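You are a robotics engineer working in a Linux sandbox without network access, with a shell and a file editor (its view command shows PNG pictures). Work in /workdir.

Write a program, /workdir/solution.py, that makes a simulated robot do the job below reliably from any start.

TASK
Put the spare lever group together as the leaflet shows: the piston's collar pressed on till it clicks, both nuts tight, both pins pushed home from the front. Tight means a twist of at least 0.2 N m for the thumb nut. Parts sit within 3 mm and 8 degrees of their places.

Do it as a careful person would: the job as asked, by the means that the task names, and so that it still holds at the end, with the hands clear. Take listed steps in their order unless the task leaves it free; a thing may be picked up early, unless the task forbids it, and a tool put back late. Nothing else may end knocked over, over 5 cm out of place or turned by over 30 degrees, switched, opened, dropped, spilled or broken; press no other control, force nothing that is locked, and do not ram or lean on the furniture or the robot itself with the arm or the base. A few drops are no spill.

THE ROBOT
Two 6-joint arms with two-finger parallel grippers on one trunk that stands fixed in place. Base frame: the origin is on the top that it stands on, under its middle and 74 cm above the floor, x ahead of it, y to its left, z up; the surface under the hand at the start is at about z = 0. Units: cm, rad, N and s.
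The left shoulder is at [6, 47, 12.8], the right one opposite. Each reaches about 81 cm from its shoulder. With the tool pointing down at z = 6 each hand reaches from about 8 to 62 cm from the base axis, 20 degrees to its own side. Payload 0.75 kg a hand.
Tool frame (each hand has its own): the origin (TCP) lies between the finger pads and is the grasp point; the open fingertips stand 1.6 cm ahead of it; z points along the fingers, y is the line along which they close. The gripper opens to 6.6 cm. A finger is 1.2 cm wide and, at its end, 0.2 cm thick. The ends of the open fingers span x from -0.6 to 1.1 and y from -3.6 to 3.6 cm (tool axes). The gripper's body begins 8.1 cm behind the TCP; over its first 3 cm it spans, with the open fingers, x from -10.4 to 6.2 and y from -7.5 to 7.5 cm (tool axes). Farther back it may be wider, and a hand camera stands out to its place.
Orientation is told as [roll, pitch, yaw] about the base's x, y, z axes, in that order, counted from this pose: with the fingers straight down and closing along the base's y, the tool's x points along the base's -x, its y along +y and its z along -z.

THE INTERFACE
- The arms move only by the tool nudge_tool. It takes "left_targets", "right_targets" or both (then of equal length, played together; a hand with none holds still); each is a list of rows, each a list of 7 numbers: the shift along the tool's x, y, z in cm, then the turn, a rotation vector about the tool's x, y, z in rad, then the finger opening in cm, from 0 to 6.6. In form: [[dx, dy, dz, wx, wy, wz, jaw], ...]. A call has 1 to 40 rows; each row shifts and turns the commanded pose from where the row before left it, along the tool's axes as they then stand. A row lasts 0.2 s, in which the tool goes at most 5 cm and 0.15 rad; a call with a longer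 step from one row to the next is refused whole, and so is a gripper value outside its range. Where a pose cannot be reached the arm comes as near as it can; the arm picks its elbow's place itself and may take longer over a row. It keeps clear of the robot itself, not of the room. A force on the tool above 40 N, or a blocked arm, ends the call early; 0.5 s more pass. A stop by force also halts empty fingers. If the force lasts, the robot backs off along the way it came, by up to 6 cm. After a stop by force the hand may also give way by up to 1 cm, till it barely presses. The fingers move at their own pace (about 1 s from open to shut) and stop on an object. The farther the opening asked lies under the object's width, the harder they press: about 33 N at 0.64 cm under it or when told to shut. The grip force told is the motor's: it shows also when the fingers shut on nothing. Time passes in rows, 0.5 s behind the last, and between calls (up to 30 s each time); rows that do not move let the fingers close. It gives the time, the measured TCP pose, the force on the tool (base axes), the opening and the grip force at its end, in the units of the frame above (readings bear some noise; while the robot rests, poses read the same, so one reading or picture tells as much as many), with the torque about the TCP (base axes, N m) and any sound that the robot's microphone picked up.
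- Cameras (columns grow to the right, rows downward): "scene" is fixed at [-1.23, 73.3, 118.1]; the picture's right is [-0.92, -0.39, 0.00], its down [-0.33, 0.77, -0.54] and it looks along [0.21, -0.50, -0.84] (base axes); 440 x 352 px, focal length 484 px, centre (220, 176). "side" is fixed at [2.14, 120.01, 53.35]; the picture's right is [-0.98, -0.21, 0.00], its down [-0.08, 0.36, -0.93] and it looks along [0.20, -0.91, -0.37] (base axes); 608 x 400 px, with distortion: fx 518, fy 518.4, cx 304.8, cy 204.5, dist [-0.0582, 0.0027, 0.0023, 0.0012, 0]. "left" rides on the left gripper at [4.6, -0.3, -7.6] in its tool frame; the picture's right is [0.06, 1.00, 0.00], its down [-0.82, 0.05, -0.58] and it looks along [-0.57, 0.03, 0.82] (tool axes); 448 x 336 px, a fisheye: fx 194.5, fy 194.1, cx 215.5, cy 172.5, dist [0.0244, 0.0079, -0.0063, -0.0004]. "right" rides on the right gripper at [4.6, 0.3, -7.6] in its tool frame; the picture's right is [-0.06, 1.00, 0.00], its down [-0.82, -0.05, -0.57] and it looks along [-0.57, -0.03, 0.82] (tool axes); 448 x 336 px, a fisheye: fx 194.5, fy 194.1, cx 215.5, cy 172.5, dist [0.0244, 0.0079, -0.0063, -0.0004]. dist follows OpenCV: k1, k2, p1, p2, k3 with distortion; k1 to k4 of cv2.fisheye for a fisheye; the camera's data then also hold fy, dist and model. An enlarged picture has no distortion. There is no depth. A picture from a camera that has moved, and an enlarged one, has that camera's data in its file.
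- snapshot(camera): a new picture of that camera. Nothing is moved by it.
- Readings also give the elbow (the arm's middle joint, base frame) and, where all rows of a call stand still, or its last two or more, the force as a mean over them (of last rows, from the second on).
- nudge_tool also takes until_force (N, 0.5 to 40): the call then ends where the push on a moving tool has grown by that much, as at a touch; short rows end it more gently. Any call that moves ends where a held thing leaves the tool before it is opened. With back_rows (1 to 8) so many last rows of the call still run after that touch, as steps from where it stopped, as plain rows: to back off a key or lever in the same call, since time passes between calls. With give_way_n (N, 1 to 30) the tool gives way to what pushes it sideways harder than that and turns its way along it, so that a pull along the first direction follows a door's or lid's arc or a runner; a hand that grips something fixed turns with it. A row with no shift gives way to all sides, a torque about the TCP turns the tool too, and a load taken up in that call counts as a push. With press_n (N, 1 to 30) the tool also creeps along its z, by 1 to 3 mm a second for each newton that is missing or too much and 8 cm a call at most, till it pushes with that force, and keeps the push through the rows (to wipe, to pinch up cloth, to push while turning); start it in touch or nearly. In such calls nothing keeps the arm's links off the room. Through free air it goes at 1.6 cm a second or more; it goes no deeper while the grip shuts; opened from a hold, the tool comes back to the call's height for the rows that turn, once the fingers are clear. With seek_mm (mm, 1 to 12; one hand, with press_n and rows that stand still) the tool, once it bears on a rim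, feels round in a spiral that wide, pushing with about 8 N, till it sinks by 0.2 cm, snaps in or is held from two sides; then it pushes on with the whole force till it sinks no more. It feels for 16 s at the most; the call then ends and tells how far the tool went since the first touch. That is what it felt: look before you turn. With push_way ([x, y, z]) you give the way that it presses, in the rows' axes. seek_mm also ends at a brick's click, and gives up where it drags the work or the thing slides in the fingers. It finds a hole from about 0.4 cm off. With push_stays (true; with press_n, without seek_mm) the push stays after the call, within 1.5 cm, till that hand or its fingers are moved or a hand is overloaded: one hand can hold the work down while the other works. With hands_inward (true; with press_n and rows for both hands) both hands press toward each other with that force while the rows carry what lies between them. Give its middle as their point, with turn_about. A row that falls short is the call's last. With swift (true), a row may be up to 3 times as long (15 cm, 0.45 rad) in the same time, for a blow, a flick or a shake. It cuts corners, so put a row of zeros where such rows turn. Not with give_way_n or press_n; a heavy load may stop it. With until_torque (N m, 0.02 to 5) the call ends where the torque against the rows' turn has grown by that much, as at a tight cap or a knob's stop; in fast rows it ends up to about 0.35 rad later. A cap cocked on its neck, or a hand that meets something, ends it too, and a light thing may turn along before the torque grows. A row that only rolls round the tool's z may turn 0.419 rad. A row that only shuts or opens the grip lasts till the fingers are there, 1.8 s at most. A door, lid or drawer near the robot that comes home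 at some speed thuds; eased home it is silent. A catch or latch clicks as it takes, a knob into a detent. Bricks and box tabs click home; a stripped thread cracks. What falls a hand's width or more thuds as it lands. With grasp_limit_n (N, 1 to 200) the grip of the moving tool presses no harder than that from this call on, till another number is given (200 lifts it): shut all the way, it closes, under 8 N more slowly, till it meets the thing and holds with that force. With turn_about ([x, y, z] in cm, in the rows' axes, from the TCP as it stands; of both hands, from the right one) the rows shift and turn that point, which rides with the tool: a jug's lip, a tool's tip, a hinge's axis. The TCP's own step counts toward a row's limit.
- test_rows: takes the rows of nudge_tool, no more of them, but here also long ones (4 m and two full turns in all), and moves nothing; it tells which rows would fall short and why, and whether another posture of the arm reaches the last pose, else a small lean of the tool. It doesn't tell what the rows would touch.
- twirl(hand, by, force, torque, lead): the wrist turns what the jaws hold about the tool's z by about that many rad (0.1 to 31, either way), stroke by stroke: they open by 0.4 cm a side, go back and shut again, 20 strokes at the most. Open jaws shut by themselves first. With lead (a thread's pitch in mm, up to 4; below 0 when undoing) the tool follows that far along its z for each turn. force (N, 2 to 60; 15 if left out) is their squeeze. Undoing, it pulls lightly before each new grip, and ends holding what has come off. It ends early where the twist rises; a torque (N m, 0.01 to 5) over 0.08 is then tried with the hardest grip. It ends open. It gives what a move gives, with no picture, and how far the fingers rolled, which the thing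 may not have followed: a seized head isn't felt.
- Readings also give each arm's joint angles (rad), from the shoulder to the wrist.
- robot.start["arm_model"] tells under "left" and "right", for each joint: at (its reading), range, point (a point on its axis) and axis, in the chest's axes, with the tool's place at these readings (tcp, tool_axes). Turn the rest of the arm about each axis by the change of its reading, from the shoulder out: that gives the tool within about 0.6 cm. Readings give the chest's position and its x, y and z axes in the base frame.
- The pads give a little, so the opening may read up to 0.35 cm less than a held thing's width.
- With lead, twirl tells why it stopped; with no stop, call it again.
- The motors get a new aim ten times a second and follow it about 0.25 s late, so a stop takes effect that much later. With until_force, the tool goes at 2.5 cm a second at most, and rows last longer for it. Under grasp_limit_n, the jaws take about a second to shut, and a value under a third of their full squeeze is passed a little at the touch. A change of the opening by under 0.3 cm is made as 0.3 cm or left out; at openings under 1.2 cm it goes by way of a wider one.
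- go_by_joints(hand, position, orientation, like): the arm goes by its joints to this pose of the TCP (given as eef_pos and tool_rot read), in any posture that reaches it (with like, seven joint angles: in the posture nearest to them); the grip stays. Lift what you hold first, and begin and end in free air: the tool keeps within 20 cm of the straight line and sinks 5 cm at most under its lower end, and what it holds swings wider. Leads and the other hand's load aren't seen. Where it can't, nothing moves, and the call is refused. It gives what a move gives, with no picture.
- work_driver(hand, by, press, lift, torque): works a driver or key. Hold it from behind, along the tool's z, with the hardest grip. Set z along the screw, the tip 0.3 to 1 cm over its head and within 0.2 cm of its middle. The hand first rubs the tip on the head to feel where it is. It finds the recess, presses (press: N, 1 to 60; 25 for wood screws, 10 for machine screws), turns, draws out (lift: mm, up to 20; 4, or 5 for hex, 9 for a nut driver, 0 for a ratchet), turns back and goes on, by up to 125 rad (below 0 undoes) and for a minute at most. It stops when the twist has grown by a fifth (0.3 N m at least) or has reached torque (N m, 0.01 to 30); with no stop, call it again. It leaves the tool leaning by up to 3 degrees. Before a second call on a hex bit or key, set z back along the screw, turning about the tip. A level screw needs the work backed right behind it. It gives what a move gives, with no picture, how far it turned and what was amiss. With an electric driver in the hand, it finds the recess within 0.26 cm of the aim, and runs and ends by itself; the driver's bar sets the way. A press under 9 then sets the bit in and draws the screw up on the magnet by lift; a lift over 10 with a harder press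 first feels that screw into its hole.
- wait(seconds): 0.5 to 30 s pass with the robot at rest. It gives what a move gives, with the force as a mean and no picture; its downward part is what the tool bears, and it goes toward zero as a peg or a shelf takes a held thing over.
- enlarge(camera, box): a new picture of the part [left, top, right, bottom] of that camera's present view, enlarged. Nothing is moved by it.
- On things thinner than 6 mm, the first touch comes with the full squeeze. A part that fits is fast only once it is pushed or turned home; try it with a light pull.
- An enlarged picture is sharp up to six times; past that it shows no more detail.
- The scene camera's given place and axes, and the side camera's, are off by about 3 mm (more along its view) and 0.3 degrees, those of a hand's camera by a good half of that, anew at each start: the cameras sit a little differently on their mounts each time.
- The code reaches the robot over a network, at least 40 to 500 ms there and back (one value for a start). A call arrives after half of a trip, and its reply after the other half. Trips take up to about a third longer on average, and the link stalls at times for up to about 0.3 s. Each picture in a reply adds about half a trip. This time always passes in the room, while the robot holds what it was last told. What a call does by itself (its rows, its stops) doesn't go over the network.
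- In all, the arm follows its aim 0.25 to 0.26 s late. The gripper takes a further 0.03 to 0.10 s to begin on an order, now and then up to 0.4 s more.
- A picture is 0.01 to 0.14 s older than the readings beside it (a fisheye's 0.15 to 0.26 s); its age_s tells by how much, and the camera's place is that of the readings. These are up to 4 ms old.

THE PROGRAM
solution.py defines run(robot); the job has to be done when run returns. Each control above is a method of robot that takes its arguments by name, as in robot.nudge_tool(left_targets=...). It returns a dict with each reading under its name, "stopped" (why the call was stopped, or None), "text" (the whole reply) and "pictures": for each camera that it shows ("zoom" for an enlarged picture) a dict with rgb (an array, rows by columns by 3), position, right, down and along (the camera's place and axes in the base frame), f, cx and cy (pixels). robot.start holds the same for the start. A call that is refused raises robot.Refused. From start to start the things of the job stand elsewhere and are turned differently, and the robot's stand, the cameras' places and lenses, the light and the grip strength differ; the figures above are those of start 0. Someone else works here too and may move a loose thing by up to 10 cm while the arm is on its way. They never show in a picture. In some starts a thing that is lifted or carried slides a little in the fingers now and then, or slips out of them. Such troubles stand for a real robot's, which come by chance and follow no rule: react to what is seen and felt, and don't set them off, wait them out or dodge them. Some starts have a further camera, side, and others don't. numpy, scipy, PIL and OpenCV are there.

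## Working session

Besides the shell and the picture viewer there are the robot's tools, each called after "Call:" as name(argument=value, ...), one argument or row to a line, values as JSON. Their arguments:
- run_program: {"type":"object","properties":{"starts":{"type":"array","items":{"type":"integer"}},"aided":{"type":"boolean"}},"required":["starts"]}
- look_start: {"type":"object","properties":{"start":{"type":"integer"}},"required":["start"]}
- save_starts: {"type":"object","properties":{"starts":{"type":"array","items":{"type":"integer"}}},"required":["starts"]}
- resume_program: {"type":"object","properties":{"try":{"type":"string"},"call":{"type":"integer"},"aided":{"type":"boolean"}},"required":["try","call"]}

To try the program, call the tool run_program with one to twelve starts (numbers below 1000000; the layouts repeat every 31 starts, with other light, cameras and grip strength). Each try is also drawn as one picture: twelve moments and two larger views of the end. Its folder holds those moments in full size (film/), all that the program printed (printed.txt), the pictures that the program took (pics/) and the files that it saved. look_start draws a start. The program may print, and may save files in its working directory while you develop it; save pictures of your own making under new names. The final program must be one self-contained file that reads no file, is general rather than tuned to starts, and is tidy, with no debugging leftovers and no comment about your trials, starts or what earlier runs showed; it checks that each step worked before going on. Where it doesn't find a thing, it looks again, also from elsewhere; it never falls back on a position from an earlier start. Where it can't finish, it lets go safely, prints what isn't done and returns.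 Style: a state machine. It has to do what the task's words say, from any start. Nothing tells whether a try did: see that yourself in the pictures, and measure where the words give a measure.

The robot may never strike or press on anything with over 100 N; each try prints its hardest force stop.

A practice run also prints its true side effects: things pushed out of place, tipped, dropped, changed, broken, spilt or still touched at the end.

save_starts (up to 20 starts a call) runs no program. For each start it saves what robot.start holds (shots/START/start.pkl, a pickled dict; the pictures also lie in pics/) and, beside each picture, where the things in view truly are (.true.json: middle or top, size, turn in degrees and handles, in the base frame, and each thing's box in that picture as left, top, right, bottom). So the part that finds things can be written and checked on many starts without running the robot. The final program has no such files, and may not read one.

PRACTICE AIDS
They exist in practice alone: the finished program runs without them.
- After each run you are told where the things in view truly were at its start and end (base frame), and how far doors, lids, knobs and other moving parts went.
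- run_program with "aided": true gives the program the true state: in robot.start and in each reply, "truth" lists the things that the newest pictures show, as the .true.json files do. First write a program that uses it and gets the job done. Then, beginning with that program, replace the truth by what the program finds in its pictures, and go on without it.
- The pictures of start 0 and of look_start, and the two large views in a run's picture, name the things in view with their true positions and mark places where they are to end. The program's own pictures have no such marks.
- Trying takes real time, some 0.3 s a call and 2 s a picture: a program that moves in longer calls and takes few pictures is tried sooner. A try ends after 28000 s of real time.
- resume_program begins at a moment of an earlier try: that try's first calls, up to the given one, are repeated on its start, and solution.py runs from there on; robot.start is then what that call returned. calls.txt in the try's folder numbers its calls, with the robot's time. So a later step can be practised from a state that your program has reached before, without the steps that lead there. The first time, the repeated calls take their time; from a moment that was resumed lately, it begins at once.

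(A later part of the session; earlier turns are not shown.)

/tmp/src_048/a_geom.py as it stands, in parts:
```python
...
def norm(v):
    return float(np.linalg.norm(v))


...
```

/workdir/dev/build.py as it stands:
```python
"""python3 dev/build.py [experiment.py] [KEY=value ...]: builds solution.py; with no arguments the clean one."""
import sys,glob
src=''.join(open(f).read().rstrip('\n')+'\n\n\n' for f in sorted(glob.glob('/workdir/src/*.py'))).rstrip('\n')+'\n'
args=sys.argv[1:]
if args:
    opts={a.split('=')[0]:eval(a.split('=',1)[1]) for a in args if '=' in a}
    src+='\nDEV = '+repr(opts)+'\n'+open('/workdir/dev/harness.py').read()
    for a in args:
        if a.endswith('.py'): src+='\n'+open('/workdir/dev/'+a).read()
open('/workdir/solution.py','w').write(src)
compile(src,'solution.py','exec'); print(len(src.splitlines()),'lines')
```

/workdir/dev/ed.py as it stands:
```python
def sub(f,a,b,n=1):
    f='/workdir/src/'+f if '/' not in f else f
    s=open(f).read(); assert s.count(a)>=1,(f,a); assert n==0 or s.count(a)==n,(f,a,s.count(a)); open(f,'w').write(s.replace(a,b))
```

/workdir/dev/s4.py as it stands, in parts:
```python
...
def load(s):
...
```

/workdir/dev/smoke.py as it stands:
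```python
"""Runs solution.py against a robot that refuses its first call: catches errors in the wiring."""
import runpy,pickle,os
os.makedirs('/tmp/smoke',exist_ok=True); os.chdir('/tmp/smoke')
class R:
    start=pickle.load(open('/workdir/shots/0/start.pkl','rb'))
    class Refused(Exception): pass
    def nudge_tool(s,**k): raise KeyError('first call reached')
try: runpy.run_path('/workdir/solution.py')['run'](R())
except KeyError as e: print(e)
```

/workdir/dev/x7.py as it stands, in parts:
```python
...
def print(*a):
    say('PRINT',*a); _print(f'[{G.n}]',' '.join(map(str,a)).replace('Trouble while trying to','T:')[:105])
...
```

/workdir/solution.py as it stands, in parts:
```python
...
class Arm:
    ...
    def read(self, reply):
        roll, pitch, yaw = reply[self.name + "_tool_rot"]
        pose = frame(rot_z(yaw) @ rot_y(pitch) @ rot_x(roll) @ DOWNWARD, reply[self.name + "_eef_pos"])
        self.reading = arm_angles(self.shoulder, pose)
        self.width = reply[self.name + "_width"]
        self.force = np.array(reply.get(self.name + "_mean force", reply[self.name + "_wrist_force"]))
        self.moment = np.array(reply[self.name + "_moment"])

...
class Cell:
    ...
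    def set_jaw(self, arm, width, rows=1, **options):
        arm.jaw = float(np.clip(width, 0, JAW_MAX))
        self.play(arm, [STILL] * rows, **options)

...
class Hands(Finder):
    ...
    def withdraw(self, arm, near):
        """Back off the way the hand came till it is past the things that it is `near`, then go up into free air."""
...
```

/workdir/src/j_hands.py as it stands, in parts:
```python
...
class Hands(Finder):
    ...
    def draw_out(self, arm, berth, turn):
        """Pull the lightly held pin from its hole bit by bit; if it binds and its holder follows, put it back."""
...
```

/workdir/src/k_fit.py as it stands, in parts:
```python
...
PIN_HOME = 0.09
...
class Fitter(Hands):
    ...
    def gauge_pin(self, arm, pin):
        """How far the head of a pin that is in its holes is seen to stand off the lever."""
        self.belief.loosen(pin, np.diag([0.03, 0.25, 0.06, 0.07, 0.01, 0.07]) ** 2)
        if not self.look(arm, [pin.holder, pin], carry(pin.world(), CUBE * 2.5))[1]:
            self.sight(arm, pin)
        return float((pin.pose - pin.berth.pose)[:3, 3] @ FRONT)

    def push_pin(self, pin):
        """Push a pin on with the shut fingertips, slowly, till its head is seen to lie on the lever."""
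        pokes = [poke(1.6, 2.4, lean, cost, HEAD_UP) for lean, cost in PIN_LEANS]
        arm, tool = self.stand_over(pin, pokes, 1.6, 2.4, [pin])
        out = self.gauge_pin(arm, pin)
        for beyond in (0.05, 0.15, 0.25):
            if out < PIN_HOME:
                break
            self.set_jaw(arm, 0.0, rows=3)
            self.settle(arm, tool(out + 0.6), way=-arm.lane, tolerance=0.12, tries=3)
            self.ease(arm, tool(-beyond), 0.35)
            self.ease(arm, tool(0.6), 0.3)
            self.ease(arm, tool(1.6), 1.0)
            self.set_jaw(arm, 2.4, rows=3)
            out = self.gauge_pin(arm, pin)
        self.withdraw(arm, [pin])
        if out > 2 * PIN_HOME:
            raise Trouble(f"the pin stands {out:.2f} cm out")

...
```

```bash
cd /workdir; cat > /tmp/e.py <<'E'
exec(open('dev/ed.py').read())
sub('k_fit.py','''        for beyond in (0.05, 0.15, 0.25):
            if out < PIN_HOME:
                break
            self.set_jaw(arm, 0.0, rows=3)
''','''        for beyond in (0.08, 0.16, 0.25):
            self.set_jaw(arm, 0.0, rows=3)
''')
sub('k_fit.py','''            out = self.gauge_pin(arm, pin)
        self.withdraw(arm, [pin])
''','''            out = self.gauge_pin(arm, pin)
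            if out < PIN_HOME:
                break
        self.withdraw(arm, [pin])
''')
E
python3 /tmp/e.py; python3 dev/build.py; python3 dev/smoke.py; python3 dev/lint.py 2>&1 | tail -20; cp solution.py dev/clean_0310.py
```

```text
2731 lines
'first call reached'
unused local h in solid_skin
unused local image in gradient
unused local uv in edge_slopes
unused local gain in slide
unused local tangents in unsure_steps
unused local pull in route
unused local local in overlap
unused local face in sees_stacked
unused local seen in sight_tongue
unused local view in check_table
unused local picture in look
unused local picture in find_load
unused local axes in find_load
unused local blockers in find_load
unused local ends in withdraw
unused local hand in retreat
unused local room in turning_stand
```

```bash
cd /workdir; python3 dev/build.py x7.py tries=5
```

```text
2924 lines
```

Call:
run_program(
  starts=[108,109,111,112,114,115,116,121,122,123,124,128],
  aided=true,
)

```text
start 108: the program ran to its end; ended at 1849 s after 917 calls; force stops 0; side effects: none; picture: runs/056_start108/film.png
truly, at the start (base frame, cm): spare group head middle [35.7, -1.4, 7.9], turned -88.0 degrees; cylinder liner middle [27.9, 24.9, 3.2], turned -58.0 degrees; piston middle [45.2, 23.5, 6.4], turned 54.0 degrees; piston seal middle [45.0, 14.8, 0.4], turned -47.0 degrees; piston seal middle [45.8, -7.1, 0.4], turned 91.0 degrees; spacer ring middle [30.4, 16.0, 0.4], turned -74.0 degrees; cylinder cover middle [34.5, -23.1, 2.3], turned -92.0 degrees; hand lever middle [45.7, -30.1, 3.9], turned -92.0 degrees; cross pin middle [36.9, -32.7, 3.4], turned -92.0 degrees; cross pin middle [36.7, -37.7, 3.4], turned -92.0 degrees; piston collar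 middle [46.7, 4.3, 0.8], turned -103.0 degrees; thumb nut middle [27.1, -31.8, 1.6], turned -92.0 degrees; thumb nut middle [26.0, -39.6, 1.6], turned -146.0 degrees; parts board middle [36.7, -29.7, 2.4], turned -92.0 degrees; lever group leaflet middle [62.4, -10.1, 13.3], turned -90.0 degrees; mill crank middle [41.6, 39.2, 16.3], turned -90.0 degrees
truly, at the end (base frame, cm): spare group head middle [35.7, -1.4, 7.9], turned -88.0 degrees; cylinder liner middle [35.5, 2.5, 6.4], turned -65.0 degrees; piston middle [35.5, 2.5, 9.4], turned -88.0 degrees; piston seal middle [35.5, 2.5, 4.2], turned -41.0 degrees; piston seal middle [35.5, 2.6, 5.8], turned 47.0 degrees; spacer ring middle [35.5, 2.5, 5.0], turned -40.0 degrees; cylinder cover middle [35.5, 2.5, 10.1], turned 92.0 degrees; hand lever middle [35.8, -2.9, 14.8], turned -88.0 degrees; cross pin middle [34.9, 7.3, 14.8], turned -85.0 degrees; cross pin middle [35.1, 2.5, 14.8], turned -85.0 degrees; piston collar middle [35.5, 2.5, 7.1], turned -94.0 degrees; thumb nut middle [30.9, 2.4, 11.4], turned 132.0 degrees; thumb nut middle [40.1, 2.7, 11.4], turned -167.0 degrees; crank nut middle [41.6, 43.4, 16.3], turned -90.0 degrees; mill crank middle [41.6, 39.2, 16.3], turned -90.0 degrees; mill hopper middle [41.6, 43.4, 11.5], turned -90.0 degrees
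[917] The lever group is put together.
calls 917 t 1849.1 real 1331 cpu 98

start 109: the program ran to its end; ended at 1522 s after 945 calls; force stops 0; side effects: none; picture: runs/056_start109/film.png
truly, at the start (base frame, cm): spare group head middle [35.6, 6.4, 7.9], turned -90.0 degrees; cylinder liner middle [36.6, 23.0, 3.2], turned 1.0 degrees; piston middle [34.5, 36.7, 6.4], turned -33.0 degrees; piston seal middle [23.4, 14.6, 0.4], turned 15.0 degrees; piston seal middle [47.1, -5.8, 0.4], turned -91.0 degrees; spacer ring middle [20.8, 31.1, 0.4], turned -153.0 degrees; cylinder cover middle [32.2, -17.2, 2.3], turned -88.0 degrees; hand lever middle [43.9, -23.4, 3.9], turned -88.0 degrees; cross pin middle [35.4, -26.6, 3.4], turned -88.0 degrees; cross pin middle [35.6, -31.6, 3.4], turned -88.0 degrees; piston collar middle [49.3, 21.4, 0.8], turned -111.0 degrees; thumb nut middle [25.5, -26.5, 1.6], turned -88.0 degrees; thumb nut middle [25.7, -32.5, 1.6], turned -88.0 degrees; parts board middle [34.9, -23.6, 2.4], turned -88.0 degrees; lever group leaflet middle [64.7, 3.1, 13.3], turned -89.0 degrees
truly, at the end (base frame, cm): spare group head middle [35.6, 6.4, 7.9], turned -90.0 degrees; cylinder liner middle [35.6, 10.4, 6.4], turned -161.0 degrees; piston middle [35.6, 10.4, 9.4], turned -90.0 degrees; piston seal middle [35.6, 10.4, 4.2], turned 45.0 degrees; spacer ring middle [35.6, 10.4, 5.0], turned -47.0 degrees; cylinder cover middle [35.6, 10.3, 10.1], turned 90.0 degrees; hand lever middle [35.7, 4.9, 14.8], turned -90.0 degrees; cross pin middle [35.2, 15.2, 14.8], turned -82.0 degrees; cross pin middle [35.2, 10.3, 14.8], turned -80.0 degrees; piston collar middle [35.6, 10.4, 7.1], turned -64.0 degrees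; thumb nut middle [31.0, 10.4, 11.4], turned -57.0 degrees; thumb nut middle [40.2, 10.4, 11.4], turned 44.0 degrees; mill crank middle [41.6, 49.2, 16.3], turned -90.0 degrees; crank nut middle [41.6, 53.4, 16.3], turned -90.0 degrees; mill hopper middle [41.6, 53.4, 11.5], turned -90.0 degrees; ring burr middle [41.6, 53.4, 8.0], turned -90.0 degrees
[858] T: put a pin in: the pin does not come out
[945] The lever group is put together.
calls 945 t 1522.3 real 1187 cpu 97

start 111: the program ran to its end; ended at 1559 s after 1006 calls; force stops 1, the hardest at 40 N; side effects: none; picture: runs/056_start111/film.png
truly, at the start (base frame, cm): spare group head middle [34.0, 3.6, 7.9], turned -93.0 degrees; cylinder liner middle [34.1, 33.2, 3.2], turned -118.0 degrees; piston middle [48.2, 30.7, 6.4], turned -7.0 degrees; piston seal middle [45.3, 11.5, 0.4], turned 52.0 degrees; piston seal middle [20.4, 4.4, 0.4], turned -68.0 degrees; spacer ring middle [29.9, 20.1, 0.4], turned 87.0 degrees; cylinder cover middle [29.0, -17.2, 2.3], turned -108.0 degrees; hand lever middle [37.9, -27.0, 3.9], turned -108.0 degrees; cross pin middle [28.9, -27.2, 3.4], turned -108.0 degrees; cross pin middle [27.3, -31.9, 3.4], turned -108.0 degrees; piston collar middle [39.3, 25.0, 0.8], turned -79.0 degrees; thumb nut middle [19.6, -23.7, 1.6], turned -108.0 degrees; thumb nut middle [17.8, -29.4, 1.6], turned -108.0 degrees; parts board middle [29.4, -24.2, 2.4], turned -108.0 degrees; lever group leaflet middle [64.9, 2.9, 13.3], turned -90.0 degrees; mill crank middle [41.6, 49.2, 16.3], turned -90.0 degrees
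truly, at the end (base frame, cm): spare group head middle [34.0, 3.5, 7.9], turned -94.0 degrees; cylinder liner middle [34.3, 7.5, 6.4], turned -156.0 degrees; piston middle [34.3, 7.4, 9.4], turned -93.0 degrees; piston seal middle [34.3, 7.5, 5.8], turned -177.0 degrees; piston seal middle [34.3, 7.5, 4.2], turned -162.0 degrees; spacer ring middle [34.3, 7.4, 5.0], turned 140.0 degrees; cylinder cover middle [34.2, 7.4, 10.1], turned 86.0 degrees; hand lever middle [34.0, 2.0, 14.8], turned -93.0 degrees; cross pin middle [34.2, 12.3, 14.8], turned -79.0 degrees; cross pin middle [33.9, 7.5, 14.8], turned -84.0 degrees; thumb nut middle [29.7, 7.8, 11.4], turned 48.0 degrees; thumb nut middle [38.8, 7.2, 11.4], turned 6.0 degrees; mill crank middle [41.6, 49.2, 16.3], turned -90.0 degrees; crank nut middle [41.6, 53.4, 16.3], turned -90.0 degrees; mill hopper middle [41.6, 53.4, 11.5], turned -90.0 degrees; ring burr middle [41.6, 53.4, 8.0], turned -90.0 degrees
[442] T: start a thumb nut: the right arm stopped in row 3 (right hand): the force on the tool passed its limit
[749] T: put the lever on: the right arm stopped in row 5 (right hand): the held thing left the tool; the comma
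[828] T: put a pin in: the pin does not come out
[1006] The lever group is put together.
calls 1006 t 1558.6 real 1310 cpu 103

start 112: the program ran to its end; ended at 1566 s after 935 calls; force stops 0; side effects: none; picture: runs/056_start112/film.png
truly, at the start (base frame, cm): spare group head middle [32.6, 8.1, 7.9], turned -89.0 degrees; cylinder liner middle [39.1, 29.5, 3.2], turned 66.0 degrees; piston middle [34.9, 39.9, 6.4], turned -82.0 degrees; piston seal middle [21.1, 0.0, 0.4], turned -142.0 degrees; piston seal middle [15.8, 31.0, 0.4], turned 113.0 degrees; spacer ring middle [25.7, 38.6, 0.4], turned -10.0 degrees; cylinder cover middle [26.7, -21.2, 2.3], turned -60.0 degrees; hand lever middle [39.9, -21.2, 3.9], turned -60.0 degrees; cross pin middle [33.9, -28.0, 3.4], turned -60.0 degrees; cross pin middle [36.3, -32.4, 3.4], turned -60.0 degrees; piston collar middle [29.4, 27.4, 0.8], turned -112.0 degrees; thumb nut middle [25.0, -32.5, 1.6], turned -60.0 degrees; thumb nut middle [28.0, -37.7, 1.6], turned -60.0 degrees; mill crank middle [41.6, 49.2, 16.3], turned -90.0 degrees; crank nut middle [41.6, 53.4, 16.3], turned -90.0 degrees; mill hopper middle [41.6, 53.4, 11.5], turned -90.0 degrees
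truly, at the end (base frame, cm): spare group head middle [32.6, 8.1, 7.9], turned -89.0 degrees; cylinder liner middle [32.6, 12.1, 6.4], turned 40.0 degrees; piston middle [32.5, 12.0, 9.4], turned 91.0 degrees; piston seal middle [32.5, 12.0, 4.2], turned -145.0 degrees; piston seal middle [32.6, 12.0, 5.8], turned 107.0 degrees; spacer ring middle [32.5, 12.0, 5.0], turned -48.0 degrees; cylinder cover middle [32.5, 12.0, 10.1], turned 91.0 degrees; hand lever middle [32.6, 6.6, 14.8], turned -89.0 degrees; cross pin middle [32.1, 16.8, 14.8], turned -82.0 degrees; cross pin middle [32.1, 12.0, 14.8], turned -89.0 degrees; piston collar middle [32.5, 12.0, 7.1], turned -140.0 degrees; thumb nut middle [27.9, 12.0, 11.4], turned -50.0 degrees; thumb nut middle [37.1, 12.1, 11.4], turned 6.0 degrees; mill crank middle [41.6, 49.2, 16.3], turned -90.0 degrees; crank nut middle [41.6, 53.4, 16.3], turned -90.0 degrees; mill hopper middle [41.6, 53.4, 11.5], turned -90.0 degrees
[245] T: put the second seal on: the left arm stopped in row 5 (left hand): the held thing left the tool; the c
[357] T: put the cover on: the right arm stopped in row 5 (right hand): the held thing left the tool; the comma
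[935] The lever group is put together.
calls 935 t 1565.8 real 1232 cpu 106

start 114: the program ran to its end; ended at 1619 s after 944 calls; force stops 0; side effects: none; picture: runs/056_start114/film.png
truly, at the start (base frame, cm): spare group head middle [23.9, 7.0, 7.9], turned -67.0 degrees; cylinder liner middle [40.7, 23.8, 3.2], turned -110.0 degrees; piston middle [46.0, 35.6, 6.4], turned -65.0 degrees; piston seal middle [7.5, 21.0, 0.4], turned 35.0 degrees; piston seal middle [33.8, 33.7, 0.4], turned 7.0 degrees; spacer ring middle [38.4, 15.4, 0.4], turned -96.0 degrees; cylinder cover middle [34.0, -15.7, 2.3], turned -84.0 degrees; hand lever middle [46.1, -20.9, 3.9], turned -84.0 degrees; cross pin middle [37.9, -24.8, 3.4], turned -84.0 degrees; cross pin middle [38.5, -29.8, 3.4], turned -84.0 degrees; piston collar middle [32.3, 26.8, 0.8], turned -108.0 degrees; thumb nut middle [28.0, -25.4, 1.6], turned -84.0 degrees; thumb nut middle [28.7, -31.4, 1.6], turned -84.0 degrees; parts board middle [37.2, -21.9, 2.4], turned -84.0 degrees; lever group leaflet middle [64.6, 1.6, 13.3], turned -90.0 degrees; mill crank middle [41.6, 49.2, 16.3], turned -90.0 degrees
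truly, at the end (base frame, cm): spare group head middle [23.9, 7.0, 7.9], turned -67.0 degrees; cylinder liner middle [22.4, 10.7, 6.4], turned -68.0 degrees; piston middle [22.3, 10.7, 9.4], turned -66.0 degrees; piston seal middle [22.4, 10.7, 5.8], turned 90.0 degrees; piston seal middle [22.3, 10.7, 4.2], turned 0.0 degrees; spacer ring middle [22.3, 10.7, 5.0], turned -89.0 degrees; cylinder cover middle [22.3, 10.7, 10.1], turned 113.0 degrees; hand lever middle [24.6, 5.7, 14.8], turned -66.0 degrees; cross pin middle [20.1, 14.9, 14.8], turned -63.0 degrees; cross pin middle [22.0, 10.5, 14.8], turned -63.0 degrees; piston collar middle [22.3, 10.7, 7.1], turned -147.0 degrees; thumb nut middle [18.1, 8.9, 11.4], turned -140.0 degrees; thumb nut middle [26.5, 12.5, 11.4], turned -91.0 degrees; mill crank middle [41.6, 49.2, 16.3], turned -90.0 degrees; crank nut middle [41.6, 53.4, 16.3], turned -90.0 degrees; mill hopper middle [41.6, 53.4, 11.5], turned -90.0 degrees
[99] T: put the liner in: the liner is not where it was
[944] The lever group is put together.
calls 944 t 1618.7 real 1231 cpu 97

start 115: the program ran to its end; ended at 1816 s after 977 calls; force stops 0; side effects: none; picture: runs/056_start115/film.png
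truly, at the start (base frame, cm): spare group head middle [31.3, 3.5, 7.9], turned -77.0 degrees; cylinder liner middle [25.8, 39.2, 3.2], turned 75.0 degrees; piston middle [45.8, 25.6, 6.4], turned 4.0 degrees; piston seal middle [17.2, 14.6, 0.4], turned -129.0 degrees; piston seal middle [44.2, 14.6, 0.4], turned 74.0 degrees; spacer ring middle [26.0, 22.6, 0.4], turned 24.0 degrees; cylinder cover middle [31.1, -16.1, 2.3], turned -86.0 degrees; hand lever middle [43.1, -21.9, 3.9], turned -86.0 degrees; cross pin middle [34.7, -25.4, 3.4], turned -86.0 degrees; cross pin middle [35.1, -30.4, 3.4], turned -86.0 degrees; piston collar middle [35.9, 29.3, 0.8], turned -67.0 degrees; thumb nut middle [24.8, -25.6, 1.6], turned -86.0 degrees; thumb nut middle [25.2, -31.6, 1.6], turned -86.0 degrees; parts board middle [34.1, -22.4, 2.4], turned -86.0 degrees; lever group leaflet middle [62.5, 1.2, 13.3], turned -89.0 degrees
truly, at the end (base frame, cm): spare group head middle [31.3, 3.5, 7.9], turned -77.0 degrees; cylinder liner middle [30.4, 7.4, 6.4], turned 102.0 degrees; piston middle [30.4, 7.4, 9.4], turned -77.0 degrees; piston seal middle [30.4, 7.4, 5.8], turned -103.0 degrees; piston seal middle [30.4, 7.4, 4.2], turned 58.0 degrees; spacer ring middle [30.4, 7.4, 5.0], turned 12.0 degrees; cylinder cover middle [30.4, 7.4, 10.1], turned 102.0 degrees; hand lever middle [31.6, 2.1, 14.8], turned -77.0 degrees; cross pin middle [29.0, 12.0, 14.8], turned -74.0 degrees; cross pin middle [30.0, 7.3, 14.8], turned -72.0 degrees; piston collar middle [30.4, 7.4, 7.1], turned -103.0 degrees; thumb nut middle [25.9, 6.4, 11.4], turned 143.0 degrees; thumb nut middle [34.9, 8.4, 11.4], turned -118.0 degrees; mill crank middle [41.6, 49.2, 16.3], turned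 -90.0 degrees; crank nut middle [41.6, 53.4, 16.3], turned -90.0 degrees; mill hopper middle [41.6, 53.4, 11.5], turned -90.0 degrees
[707] T: tighten a thumb nut: the thumb nut does not come tight
[977] The lever group is put together.
calls 977 t 1816.2 real 1294 cpu 101

start 116: the program ran to its end; ended at 1783 s after 934 calls; force stops 0; side effects: none; picture: runs/056_start116/film.png
truly, at the start (base frame, cm): spare group head middle [35.9, -0.6, 7.9], turned -84.0 degrees; cylinder liner middle [49.5, -5.7, 3.2], turned -84.0 degrees; piston middle [45.9, 28.4, 6.4], turned -107.0 degrees; piston seal middle [28.1, 30.2, 0.4], turned -98.0 degrees; piston seal middle [19.8, 4.3, 0.4], turned 119.0 degrees; spacer ring middle [48.8, 4.2, 0.4], turned -83.0 degrees; cylinder cover middle [29.5, -24.6, 2.3], turned -104.0 degrees; hand lever middle [39.0, -33.8, 3.9], turned -104.0 degrees; cross pin middle [29.9, -34.5, 3.4], turned -104.0 degrees; cross pin middle [28.7, -39.3, 3.4], turned -104.0 degrees; piston collar middle [33.4, 18.5, 0.8], turned -104.0 degrees; thumb nut middle [22.4, -30.8, 1.6], turned -18.0 degrees; thumb nut middle [19.0, -37.4, 1.6], turned -104.0 degrees; parts board middle [30.3, -31.5, 2.4], turned -104.0 degrees; lever group leaflet middle [64.2, -6.6, 13.3], turned -90.0 degrees; mill crank middle [41.6, 39.2, 16.3], turned -90.0 degrees
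truly, at the end (base frame, cm): spare group head middle [35.9, -0.6, 7.9], turned -84.0 degrees; cylinder liner middle [35.5, 3.3, 6.4], turned -75.0 degrees; piston middle [35.5, 3.3, 9.4], turned 96.0 degrees; piston seal middle [35.5, 3.3, 4.2], turned 38.0 degrees; piston seal middle [35.5, 3.3, 5.8], turned -38.0 degrees; spacer ring middle [35.5, 3.3, 5.0], turned -128.0 degrees; cylinder cover middle [35.4, 3.3, 10.1], turned 96.0 degrees; hand lever middle [36.1, -2.1, 14.8], turned -83.0 degrees; cross pin middle [34.5, 8.0, 14.8], turned -81.0 degrees; cross pin middle [35.0, 3.2, 14.8], turned -80.0 degrees; piston collar middle [35.5, 3.3, 7.1], turned -127.0 degrees; thumb nut middle [30.8, 2.8, 11.4], turned -83.0 degrees; thumb nut middle [40.0, 3.9, 11.4], turned 73.0 degrees; crank nut middle [41.6, 43.4, 16.3], turned -90.0 degrees; mill crank middle [41.6, 39.2, 16.3], turned -90.0 degrees; mill hopper middle [41.6, 43.4, 11.5], turned -90.0 degrees
[818] T: put a pin in: the pin does not come out
[842] T: put a pin in: the pin does not come out
[845] T: put a pin in: no free way for the right arm
[934] The lever group is put together.
calls 934 t 1783.2 real 1345 cpu 124

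start 121: the program ran to its end; ended at 1493 s after 883 calls; force stops 0; side effects: none; picture: runs/056_start121/film.png
truly, at the start (base frame, cm): spare group head middle [24.3, -4.6, 7.9], turned 2.0 degrees; cylinder liner middle [12.3, 10.4, 3.2], turned 110.0 degrees; piston middle [43.8, 22.2, 6.4], turned -31.0 degrees; piston seal middle [19.8, 20.1, 0.4], turned 170.0 degrees; piston seal middle [25.1, 10.8, 0.4], turned -3.0 degrees; spacer ring middle [40.8, -4.0, 0.4], turned 131.0 degrees; cylinder cover middle [22.7, -19.9, 2.3], turned -89.0 degrees; hand lever middle [34.3, -26.3, 3.9], turned -89.0 degrees; cross pin middle [25.8, -29.4, 3.4], turned -89.0 degrees; cross pin middle [25.9, -34.4, 3.4], turned -89.0 degrees; piston collar middle [31.7, 21.1, 0.8], turned 137.0 degrees; thumb nut middle [15.9, -29.1, 1.6], turned -89.0 degrees; thumb nut middle [16.0, -35.1, 1.6], turned -89.0 degrees; crank nut middle [36.6, 48.4, 16.3], turned -90.0 degrees; mill crank middle [36.6, 44.2, 16.3], turned -90.0 degrees; mill hopper middle [36.6, 48.4, 11.5], turned -90.0 degrees
truly, at the end (base frame, cm): spare group head middle [24.3, -4.6, 7.9], turned 2.0 degrees; cylinder liner middle [20.3, -4.7, 6.4], turned -174.0 degrees; piston middle [20.4, -4.7, 9.4], turned -178.0 degrees; piston seal middle [20.3, -4.7, 5.8], turned -63.0 degrees; piston seal middle [20.3, -4.7, 4.2], turned 70.0 degrees; spacer ring middle [20.3, -4.7, 5.0], turned 147.0 degrees; cylinder cover middle [20.3, -4.8, 10.1], turned -178.0 degrees; hand lever middle [25.7, -4.5, 14.8], turned 2.0 degrees; cross pin middle [15.5, -5.3, 14.8], turned 3.0 degrees; cross pin middle [20.4, -5.1, 14.8], turned 5.0 degrees; piston collar middle [20.4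, -4.7, 7.1], turned -115.0 degrees; thumb nut middle [20.5, -9.3, 11.4], turned -178.0 degrees; thumb nut middle [20.2, -0.1, 11.4], turned -168.0 degrees; crank nut middle [36.6, 48.4, 16.3], turned -90.0 degrees; mill crank middle [36.6, 44.2, 16.3], turned -90.0 degrees; mill hopper middle [36.6, 48.4, 11.5], turned -90.0 degrees
[723] T: put a pin in: the pin does not come out
[753] T: put a pin in: the pin does not come out
[883] The lever group is put together.
calls 883 t 1493.0 real 1191 cpu 101

start 122: the program ran to its end; ended at 1468 s after 914 calls; force stops 0; side effects: none; picture: runs/056_start122/film.png
truly, at the start (base frame, cm): spare group head middle [31.1, 1.2, 7.9], turned -90.0 degrees; cylinder liner middle [43.3, 20.7, 3.2], turned 120.0 degrees; piston middle [33.7, 29.7, 6.4], turned -71.0 degrees; piston seal middle [15.8, 3.6, 0.4], turned -114.0 degrees; piston seal middle [13.1, -5.2, 0.4], turned -141.0 degrees; spacer ring middle [42.7, -3.1, 0.4], turned -97.0 degrees; cylinder cover middle [28.0, -21.6, 2.3], turned -99.0 degrees; hand lever middle [38.4, -29.9, 3.9], turned -99.0 degrees; cross pin middle [29.4, -31.4, 3.4], turned -99.0 degrees; cross pin middle [28.7, -36.4, 3.4], turned -99.0 degrees; piston collar middle [24.7, 19.6, 0.8], turned -86.0 degrees; thumb nut middle [20.8, -27.9, 1.6], turned 59.0 degrees; thumb nut middle [18.8, -35.3, 1.6], turned -99.0 degrees; crank nut middle [36.6, 48.4, 16.3], turned -90.0 degrees; mill crank middle [36.6, 44.2, 16.3], turned -90.0 degrees; mill hopper middle [36.6, 48.4, 11.5], turned -90.0 degrees
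truly, at the end (base frame, cm): spare group head middle [31.1, 1.1, 7.9], turned -90.0 degrees; cylinder liner middle [31.2, 5.1, 6.4], turned -158.0 degrees; piston middle [31.1, 5.1, 9.4], turned -90.0 degrees; piston seal middle [31.1, 5.1, 4.2], turned -45.0 degrees; piston seal middle [31.1, 5.1, 5.8], turned -46.0 degrees; spacer ring middle [31.2, 5.1, 5.0], turned -108.0 degrees; cylinder cover middle [31.2, 5.1, 10.1], turned 90.0 degrees; hand lever middle [31.2, -0.3, 14.8], turned -90.0 degrees; cross pin middle [30.8, 9.9, 14.8], turned -88.0 degrees; cross pin middle [30.7, 5.0, 14.8], turned -88.0 degrees; piston collar middle [31.1, 5.1, 7.1], turned -47.0 degrees; thumb nut middle [35.8, 5.1, 11.4], turned -112.0 degrees; thumb nut middle [26.6, 5.2, 11.4], turned -161.0 degrees; crank nut middle [36.6, 48.4, 16.3], turned -90.0 degrees; mill crank middle [36.6, 44.2, 16.3], turned -90.0 degrees; mill hopper middle [36.6, 48.4, 11.5], turned -90.0 degrees
[484] T: start a thumb nut: the thumb nut is not where it was
[828] T: put a pin in: the pin does not come out
[914] The lever group is put together.
calls 914 t 1467.5 real 1212 cpu 109

start 123: the program ran to its end; ended at 1685 s after 1000 calls; force stops 0; side effects: none; picture: runs/056_start123/film.png
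truly, at the start (base frame, cm): spare group head middle [14.6, 24.3, 7.9], turned 166.0 degrees; cylinder liner middle [36.7, 29.6, 3.2], turned 112.0 degrees; piston middle [45.2, 30.8, 6.4], turned -100.0 degrees; piston seal middle [22.3, 39.5, 0.4], turned -91.0 degrees; piston seal middle [10.8, 1.1, 0.4], turned -136.0 degrees; spacer ring middle [33.1, 13.0, 0.4], turned 45.0 degrees; cylinder cover middle [28.0, -16.3, 2.3], turned -84.0 degrees; hand lever middle [40.2, -21.6, 3.9], turned -84.0 degrees; cross pin middle [31.9, -25.4, 3.4], turned -84.0 degrees; cross pin middle [32.5, -30.4, 3.4], turned -84.0 degrees; piston collar middle [41.0, 12.9, 0.8], turned -118.0 degrees; thumb nut middle [22.1, -26.0, 1.6], turned -84.0 degrees; thumb nut middle [22.7, -32.0, 1.6], turned -84.0 degrees; parts board middle [31.2, -22.5, 2.4], turned -84.0 degrees; mill crank middle [36.6, 49.2, 16.3], turned -90.0 degrees; lever group leaflet middle [59.3, 3.6, 13.3], turned -90.0 degrees
truly, at the end (base frame, cm): spare group head middle [14.6, 24.3, 7.9], turned 166.0 degrees; cylinder liner middle [18.5, 23.3, 6.4], turned 99.0 degrees; piston middle [18.4, 23.3, 9.4], turned -13.0 degrees; piston seal middle [18.5, 23.3, 4.2], turned 167.0 degrees; spacer ring middle [18.5, 23.3, 5.0], turned 77.0 degrees; cylinder cover middle [18.4, 23.3, 10.1], turned 166.0 degrees; hand lever middle [13.1, 24.5, 14.8], turned 167.0 degrees; cross pin middle [23.2, 22.6, 14.8], turned 167.0 degrees; cross pin middle [18.5, 23.7, 14.8], turned 168.0 degrees; piston collar middle [18.4, 23.3, 7.1], turned -60.0 degrees; thumb nut middle [19.6, 27.8, 11.4], turned -171.0 degrees; thumb nut middle [17.4, 18.9, 11.4], turned 65.0 degrees; mill crank middle [36.6, 49.2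, 16.3], turned -90.0 degrees; crank nut middle [36.6, 53.4, 16.3], turned -90.0 degrees; mill hopper middle [36.6, 53.4, 11.5], turned -90.0 degrees; ring burr middle [36.6, 53.4, 8.0], turned -90.0 degrees
[492] T: start a thumb nut: the thumb nut is not where it was
[739] T: put the lever on: the right arm stopped in row 5 (right hand): the held thing left the tool; the comma
[1000] The lever group is put together.
calls 1000 t 1684.7 real 1273 cpu 108

start 124: the program ran to its end; ended at 1643 s after 896 calls; force stops 0; side effects: none; picture: runs/056_start124/film.png
truly, at the start (base frame, cm): spare group head middle [27.0, 6.0, 7.9], turned 89.0 degrees; cylinder liner middle [47.2, 15.1, 3.2], turned 58.0 degrees; piston middle [42.8, 34.7, 6.4], turned -104.0 degrees; piston seal middle [23.0, 31.2, 0.4], turned -112.0 degrees; piston seal middle [28.5, 39.6, 0.4], turned -136.0 degrees; spacer ring middle [39.2, 6.1, 0.4], turned 13.0 degrees; cylinder cover middle [29.2, -18.7, 2.3], turned -63.0 degrees; hand lever middle [42.4, -19.5, 3.9], turned -63.0 degrees; cross pin middle [36.0, -26.0, 3.4], turned -63.0 degrees; cross pin middle [38.2, -30.4, 3.4], turned -63.0 degrees; piston collar middle [34.5, 25.3, 0.8], turned -52.0 degrees; thumb nut middle [26.9, -29.9, 1.6], turned -63.0 degrees; thumb nut middle [31.8, -35.2, 1.6], turned 98.0 degrees; parts board middle [34.3, -23.4, 2.4], turned -63.0 degrees; lever group leaflet middle [64.3, 2.2, 13.3], turned -91.0 degrees
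truly, at the end (base frame, cm): spare group head middle [27.1, 5.9, 7.9], turned 89.0 degrees; cylinder liner middle [27.0, 2.0, 6.4], turned 58.0 degrees; piston middle [27.0, 2.0, 9.4], turned 89.0 degrees; piston seal middle [27.0, 2.0, 4.2], turned -127.0 degrees; piston seal middle [27.0, 2.0, 5.8], turned 42.0 degrees; spacer ring middle [27.0, 2.0, 5.0], turned 71.0 degrees; cylinder cover middle [27.0, 2.0, 10.1], turned 88.0 degrees; hand lever middle [27.1, 7.3, 14.8], turned 89.0 degrees; cross pin middle [27.3, -2.9, 14.8], turned 88.0 degrees; cross pin middle [27.4, 1.9, 14.8], turned 80.0 degrees; piston collar middle [27.0, 2.0, 7.1], turned -93.0 degrees; thumb nut middle [31.6, 1.8, 11.4], turned -129.0 degrees; thumb nut middle [22.4, 2.0, 11.4], turned 156.0 degrees; mill crank middle [41.6, 49.2, 16.3], turned -90.0 degrees; crank nut middle [41.6, 53.4, 16.3], turned -90.0 degrees; mill hopper middle [41.6, 53.4, 11.5], turned -90.0 degrees
[896] The lever group is put together.
calls 896 t 1643.2 real 1200 cpu 87

start 128: the program ran to its end; ended at 1595 s after 870 calls; force stops 0; side effects: none; picture: runs/056_start128/film.png
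truly, at the start (base frame, cm): spare group head middle [30.5, 7.2, 7.9], turned -99.0 degrees; cylinder liner middle [44.3, 16.4, 3.2], turned -71.0 degrees; piston middle [49.2, 34.8, 6.4], turned -64.0 degrees; piston seal middle [23.7, 31.1, 0.4], turned 146.0 degrees; piston seal middle [17.0, 0.6, 0.4], turned -157.0 degrees; spacer ring middle [45.0, 5.6, 0.4], turned 44.0 degrees; cylinder cover middle [27.8, -16.8, 2.3], turned -109.0 degrees; hand lever middle [36.5, -26.8, 3.9], turned -109.0 degrees; cross pin middle [27.4, -26.8, 3.4], turned -109.0 degrees; cross pin middle [25.8, -31.5, 3.4], turned -109.0 degrees; piston collar middle [32.0, 26.3, 0.8], turned 108.0 degrees; thumb nut middle [18.2, -23.1, 1.6], turned -109.0 degrees; thumb nut middle [16.3, -28.8, 1.6], turned -109.0 degrees; parts board middle [28.0, -23.8, 2.4], turned -109.0 degrees; lever group leaflet middle [62.7, -1.2, 13.3], turned -91.0 degrees; mill crank middle [41.6, 49.2, 16.3], turned -90.0 degrees
truly, at the end (base frame, cm): spare group head middle [30.5, 7.2, 7.9], turned -99.0 degrees; cylinder liner middle [31.0, 11.2, 6.4], turned -78.0 degrees; piston middle [31.1, 11.1, 9.4], turned 81.0 degrees; piston seal middle [31.0, 11.2, 5.8], turned 127.0 degrees; piston seal middle [31.1, 11.2, 4.2], turned -144.0 degrees; spacer ring middle [31.0, 11.2, 5.0], turned 39.0 degrees; cylinder cover middle [31.0, 11.1, 10.1], turned 81.0 degrees; hand lever middle [30.3, 5.8, 14.8], turned -99.0 degrees; cross pin middle [31.4, 16.0, 14.8], turned -94.0 degrees; cross pin middle [30.7, 11.2, 14.8], turned -71.0 degrees; piston collar middle [31.1, 11.1, 7.1], turned 100.0 degrees; thumb nut middle [26.5, 11.9, 11.4], turned -117.0 degrees; thumb nut middle [35.6, 10.5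, 11.4], turned -40.0 degrees; mill crank middle [41.6, 49.2, 16.3], turned -90.0 degrees; crank nut middle [41.6, 53.4, 16.3], turned -90.0 degrees; mill hopper middle [41.6, 53.4, 11.5], turned -90.0 degrees
[777] T: put a pin in: the pin does not come out
[870] The lever group is put together.
calls 870 t 1595.1 real 1257 cpu 107
```

```bash
cd /workdir
cat > /tmp/t.py <<'E'
import pickle,glob,numpy as np,math,re
np.set_printoptions(precision=2,suppress=True,linewidth=200)
def TL(r):
    T=r.get('truth') or []
    return T['things'] if isinstance(T,dict) else T
for P in sorted(glob.glob('runs/05[56]_start*')):
    L=open(P+'/log.txt',errors='ignore').read().splitlines(); C={n:(name,k,r) for n,name,k,r in pickle.load(open(P+'/calls.pkl','rb'))}
    for i,l in enumerate(L):
        if 'draw_out(' in l:
            n0=int(l.split()[0]); j=next(j for j in range(i,len(L)) if 'PRINT' in L[j] or 'PLAN' in L[j]); n1=int(L[j].split()[0])
            h='left' if 'left' in l else 'right'
            # board before
            B=[t for n in range(n0-12,n0+1) if n in C for t in TL(C[n][2]) if t['name']=='parts board']
            pics=[n for n in range(n0,n1+1) if C[n][0]=='enlarge']
            if not B: continue
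            b0=B[-1]; a=math.radians(b0['yaw']); R=np.array([[math.cos(a),math.sin(a),0],[-math.sin(a),math.cos(a),0],[0,0,1]])
            p0=np.array(C[n0][2][h+'_eef_pos']); out=[]
            for n in pics[:3]:
                m=max(k for k in range(n0,n) if C[k][0]=='nudge_tool'); d=R@(np.array(C[m][2][h+'_eef_pos'])-p0)
                b=[t for t in TL(C[n][2]) if t['name']=='parts board']
                pin=min([t for t in TL(C[n][2]) if t['name']=='cross pin'],key=lambda t:np.linalg.norm(np.array(t['centre'])-C[m][2][h+'_eef_pos']),default=None)
                out.append(f"d[{d[0]:+.2f} {d[1]:+.1f} {d[2]:+.2f}] b{np.linalg.norm(np.subtract(b[0]['centre'],b0['centre'])) if b else -1:.1f} t{pin['tilt'] if pin else ''}")
            z=np.array(C[n0][2][h+'_tool_rot'])
            print(P[-3:],'FAIL' if 'PRINT' in L[j] else 'ok  ',f"g{C[n0][2][h+'_finger_force']:.0f}",' | '.join(out))
E
python3 /tmp/t.py
```

```text
100 ok   g4 d[-0.06 -0.8 +0.05] b0.1 t90 | d[+0.07 -2.1 -0.12] b0.1 t93 | d[+0.07 -3.3 +0.10] b0.1 t92
100 ok   g6 d[+0.03 -1.1 +0.00] b0.0 t90 | d[+0.04 -2.0 +0.11] b0.0 t89 | d[+0.01 -3.3 +0.05] b0.0 t89
102 FAIL g4 d[-0.05 -1.0 +0.12] b0.1 t87 | d[-0.06 -1.9 +0.12] b0.9 t87
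102 ok   g6 d[-0.06 -1.0 +0.03] b0.0 t91 | d[-0.09 -1.9 +0.11] b0.0 t89 | d[+0.08 -3.3 +0.13] b0.0 t90
102 ok   g6 d[-0.10 -1.0 +0.06] b0.1 t89 | d[-0.08 -1.9 +0.06] b0.2 t89 | d[+0.07 -3.3 +0.07] b0.2 t89
103 ok   g3 d[-0.04 -1.1 +0.02] b0.0 t90 | d[-0.08 -1.9 +0.01] b0.0 t90 | d[-0.06 -3.2 +0.06] b0.0 t90
103 ok   g6 d[-0.01 -1.1 +0.01] b0.0 t90 | d[+0.02 -1.9 +0.07] b0.0 t90 | d[-0.14 -3.3 +0.01] b0.0 t90
104 ok   g4 d[+0.10 -1.0 +0.11] b0.2 t87 | d[+0.04 -1.9 +0.06] b0.4 t89 | d[+0.07 -3.3 -0.04] b0.4 t89
104 FAIL g6 d[+0.10 -1.0 +0.13] b0.3 t88 | d[+0.07 -2.0 +0.05] b0.5 t89
104 ok   g4 d[+0.05 -1.0 +0.06] b0.0 t90 | d[+0.09 -2.0 -0.02] b0.0 t91 | d[+0.10 -3.3 +0.02] b0.0 t91
106 ok   g4 d[-0.02 -1.0 +0.03] b0.0 t90 | d[-0.12 -1.9 +0.03] b0.0 t90 | d[+0.01 -3.3 +0.04] b0.0 t89
106 ok   g6 d[-0.07 -1.0 +0.06] b0.1 t89 | d[-0.09 -2.0 +0.12] b0.1 t89 | d[-0.06 -3.2 +0.11] b0.1 t88
107 ok   g4 d[-0.09 -0.9 +0.07] b0.0 t90 | d[-0.03 -2.0 -0.01] b0.0 t91 | d[+0.11 -3.3 +0.03] b0.0 t91
107 ok   g6 d[+0.05 -0.9 +0.04] b0.0 t90 | d[-0.02 -2.0 -0.12] b0.0 t94 | d[-0.01 -3.2 +0.00] b0.0 t94
118 ok   g3 d[+0.00 -0.9 +0.10] b0.0 t88 | d[+0.01 -2.1 -0.07] b0.0 t91 | d[-0.04 -3.3 +0.13] b0.0 t91
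118 ok   g4 d[+0.00 -0.9 +0.10] b0.0 t90 | d[+0.01 -2.0 -0.03] b0.0 t91 | d[+0.02 -3.2 +0.07] b0.0 t91
t82 ok   g5 d[-0.11 -0.9 +0.00] b0.0 t90 | d[-0.01 -2.1 -0.01] b0.0 t91 | d[+0.01 -3.3 +0.15] b0.0 t90
t82 ok   g6 d[-0.05 -0.8 -0.07] b0.0 t92 | d[+0.00 -2.1 -0.08] b0.0 t92 | d[+0.00 -3.2 +0.18] b0.0 t92
t94 ok   g4 d[-0.01 -0.9 +0.03] b0.0 t89 | d[-0.06 -2.1 +0.05] b0.0 t88 | d[-0.05 -3.3 +0.04] b0.0 t88
t94 ok   g4 d[+0.06 -1.0 +0.07] b0.1 t89 | d[+0.02 -2.0 +0.08] b0.1 t89 | d[+0.01 -3.2 +0.06] b0.1 t88
t95 ok   g4 d[-0.04 -0.9 +0.01] b0.0 t90 | d[-0.11 -2.0 +0.09] b0.0 t88 | d[-0.06 -3.2 +0.08] b0.0 t88
t95 ok   g6 d[-0.06 -0.9 +0.11] b0.1 t89 | d[-0.09 -2.0 +0.03] b0.1 t89 | d[+0.05 -3.1 +0.12] b0.1 t89
t98 ok   g3 d[-0.05 -1.0 +0.10] b0.1 t90 | d[-0.02 -1.8 +0.07] b0.1 t90 | d[+0.06 -3.2 +0.11] b0.1 t89
t98 ok   g2 d[-0.03 -0.9 +0.07] b0.0 t89 | d[-0.01 -1.9 +0.07] b0.0 t89 | d[+0.01 -3.3 +0.07] b0.0 t90
t99 ok   g4 d[-0.00 -0.9 +0.09] b0.0 t90 | d[-0.13 -1.9 +0.12] b0.0 t90 | d[-0.18 -3.1 +0.10] b0.0 t89
t99 ok   g6 d[-0.08 -0.8 +0.04] b0.1 t90 | d[-0.12 -1.8 +0.10] b0.1 t90 | d[-0.17 -3.0 +0.17] b0.1 t90
108 ok   g3 d[-0.07 -0.9 +0.11] b0.3 t89 | d[+0.04 -2.0 -0.08] b0.3 t92 | d[-0.01 -3.2 +0.10] b0.3 t91
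108 ok   g6 d[-0.03 -0.8 +0.11] b0.1 t89 | d[+0.03 -1.9 +0.03] b0.1 t90 | d[+0.04 -3.3 +0.06] b0.1 t90
109 ok   g4 d[-0.06 -0.9 +0.03] b0.0 t90 | d[-0.16 -1.9 +0.04] b0.0 t90 | d[-0.03 -3.4 +0.00] b0.0 t90
109 FAIL g6 d[-0.08 -1.0 +0.04] b0.6 t88
109 ok   g6 d[-0.09 -0.9 +0.09] b0.0 t89 | d[-0.07 -1.9 +0.02] b0.0 t90 | d[+0.05 -3.2 +0.15] b0.0 t90
111 FAIL g4 d[+0.14 -0.9 +0.10] b0.4 t88 | d[-0.02 -1.9 +0.10] b1.2 t88
111 ok   g5 d[+0.06 -0.9 +0.05] b0.2 t89 | d[-0.05 -1.9 +0.09] b0.2 t89 | d[+0.03 -3.3 +0.20] b0.2 t89
111 ok   g4 d[+0.01 -0.9 +0.06] b0.0 t90 | d[+0.01 -2.0 +0.08] b0.0 t89 | d[+0.04 -3.2 +0.11] b0.0 t89
112 ok   g4 d[+0.07 -1.0 -0.04] b0.0 t92 | d[+0.04 -2.0 +0.04] b0.0 t90 | d[+0.07 -3.3 +0.14] b0.0 t90
112 ok   g6 d[+0.08 -0.9 +0.05] b0.0 t90 | d[-0.02 -2.0 -0.04] b0.0 t92 | d[-0.07 -3.2 +0.21] b0.0 t92
114 ok   g5 d[-0.09 -0.8 +0.01] b0.0 t91 | d[-0.01 -2.1 +0.03] b0.0 t90 | d[+0.20 -3.4 +0.08] b0.0 t89
114 ok   g4 d[-0.06 -0.9 +0.06] b0.1 t90 | d[-0.01 -2.0 +0.02] b0.1 t91 | d[+0.01 -3.2 +0.09] b0.1 t91
115 ok   g3 d[-0.03 -0.9 +0.06] b0.0 t88 | d[-0.08 -2.0 +0.00] b0.1 t90 | d[+0.29 -3.4 -0.04] b0.1 t91
115 ok   g5 d[-0.09 -1.1 +0.00] b0.0 t91 | d[-0.16 -1.9 +0.04] b0.0 t90 | d[+0.18 -3.4 +0.01] b0.0 t91
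116 ok   g4 d[-0.03 -0.9 +0.04] b0.0 t89 | d[-0.04 -1.9 +0.11] b0.1 t88 | d[-0.08 -3.3 +0.09] b0.1 t88
116 FAIL g6 d[-0.10 -1.0 +0.09] b0.5 t88
116 FAIL g6 d[-0.00 -1.0 +0.09] b0.6 t88
116 ok   g4 d[-0.06 -0.9 +0.07] b0.0 t89 | d[-0.10 -1.9 +0.10] b0.0 t89 | d[+0.06 -3.3 +0.11] b0.0 t90
121 FAIL g6 d[+0.05 -0.9 +0.06] b0.2 t89 | d[-0.05 -1.9 +0.14] b0.8 t88
121 FAIL g5 d[+0.01 -0.9 +0.06] b0.4 t88 | d[-0.19 -1.9 +0.15] b0.9 t89
121 ok   g5 d[-0.00 -0.9 -0.02] b0.0 t90 | d[+0.03 -2.0 +0.04] b0.0 t89 | d[+0.17 -3.3 +0.07] b0.0 t90
121 ok   g6 d[-0.09 -1.0 +0.02] b0.1 t89 | d[-0.17 -1.9 +0.10] b0.1 t89 | d[+0.05 -3.2 +0.10] b0.1 t89
122 ok   g4 d[-0.04 -0.9 +0.08] b0.0 t90 | d[-0.04 -2.0 +0.09] b0.0 t89 | d[-0.08 -3.2 +0.09] b0.0 t89
122 FAIL g6 d[-0.04 -1.0 +0.14] b0.2 t88 | d[-0.09 -1.9 +0.13] b0.8 t88
122 ok   g4 d[+0.01 -1.0 +0.07] b0.0 t90 | d[-0.09 -2.0 +0.10] b0.0 t89 | d[-0.17 -3.2 +0.14] b0.0 t89
123 ok   g4 d[-0.11 -1.0 -0.02] b0.0 t90 | d[-0.06 -2.0 -0.04] b0.0 t91 | d[+0.07 -3.4 +0.06] b0.0 t90
123 ok   g5 d[+0.01 -0.9 +0.03] b0.3 t89 | d[+0.02 -2.0 +0.10] b0.3 t88 | d[+0.11 -3.3 +0.08] b0.3 t88
124 ok   g4 d[-0.07 -1.0 +0.02] b0.0 t90 | d[-0.02 -2.0 +0.11] b0.0 t89 | d[-0.10 -3.3 +0.09] b0.0 t89
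124 ok   g6 d[+0.07 -0.8 +0.10] b0.1 t89 | d[-0.08 -1.9 -0.01] b0.1 t91 | d[-0.05 -3.2 +0.03] b0.1 t91
128 ok   g4 d[-0.04 -1.0 -0.02] b0.0 t90 | d[-0.02 -2.0 +0.01] b0.0 t90 | d[-0.04 -3.2 +0.02] b0.0 t90
128 FAIL g6 d[-0.03 -0.9 +0.14] b0.2 t88 | d[-0.02 -2.0 +0.05] b0.6 t90
128 ok   g4 d[-0.01 -0.9 +0.06] b0.0 t89 | d[-0.01 -2.0 +0.08] b0.0 t89 | d[+0.00 -3.3 +0.01] b0.0 t89
```

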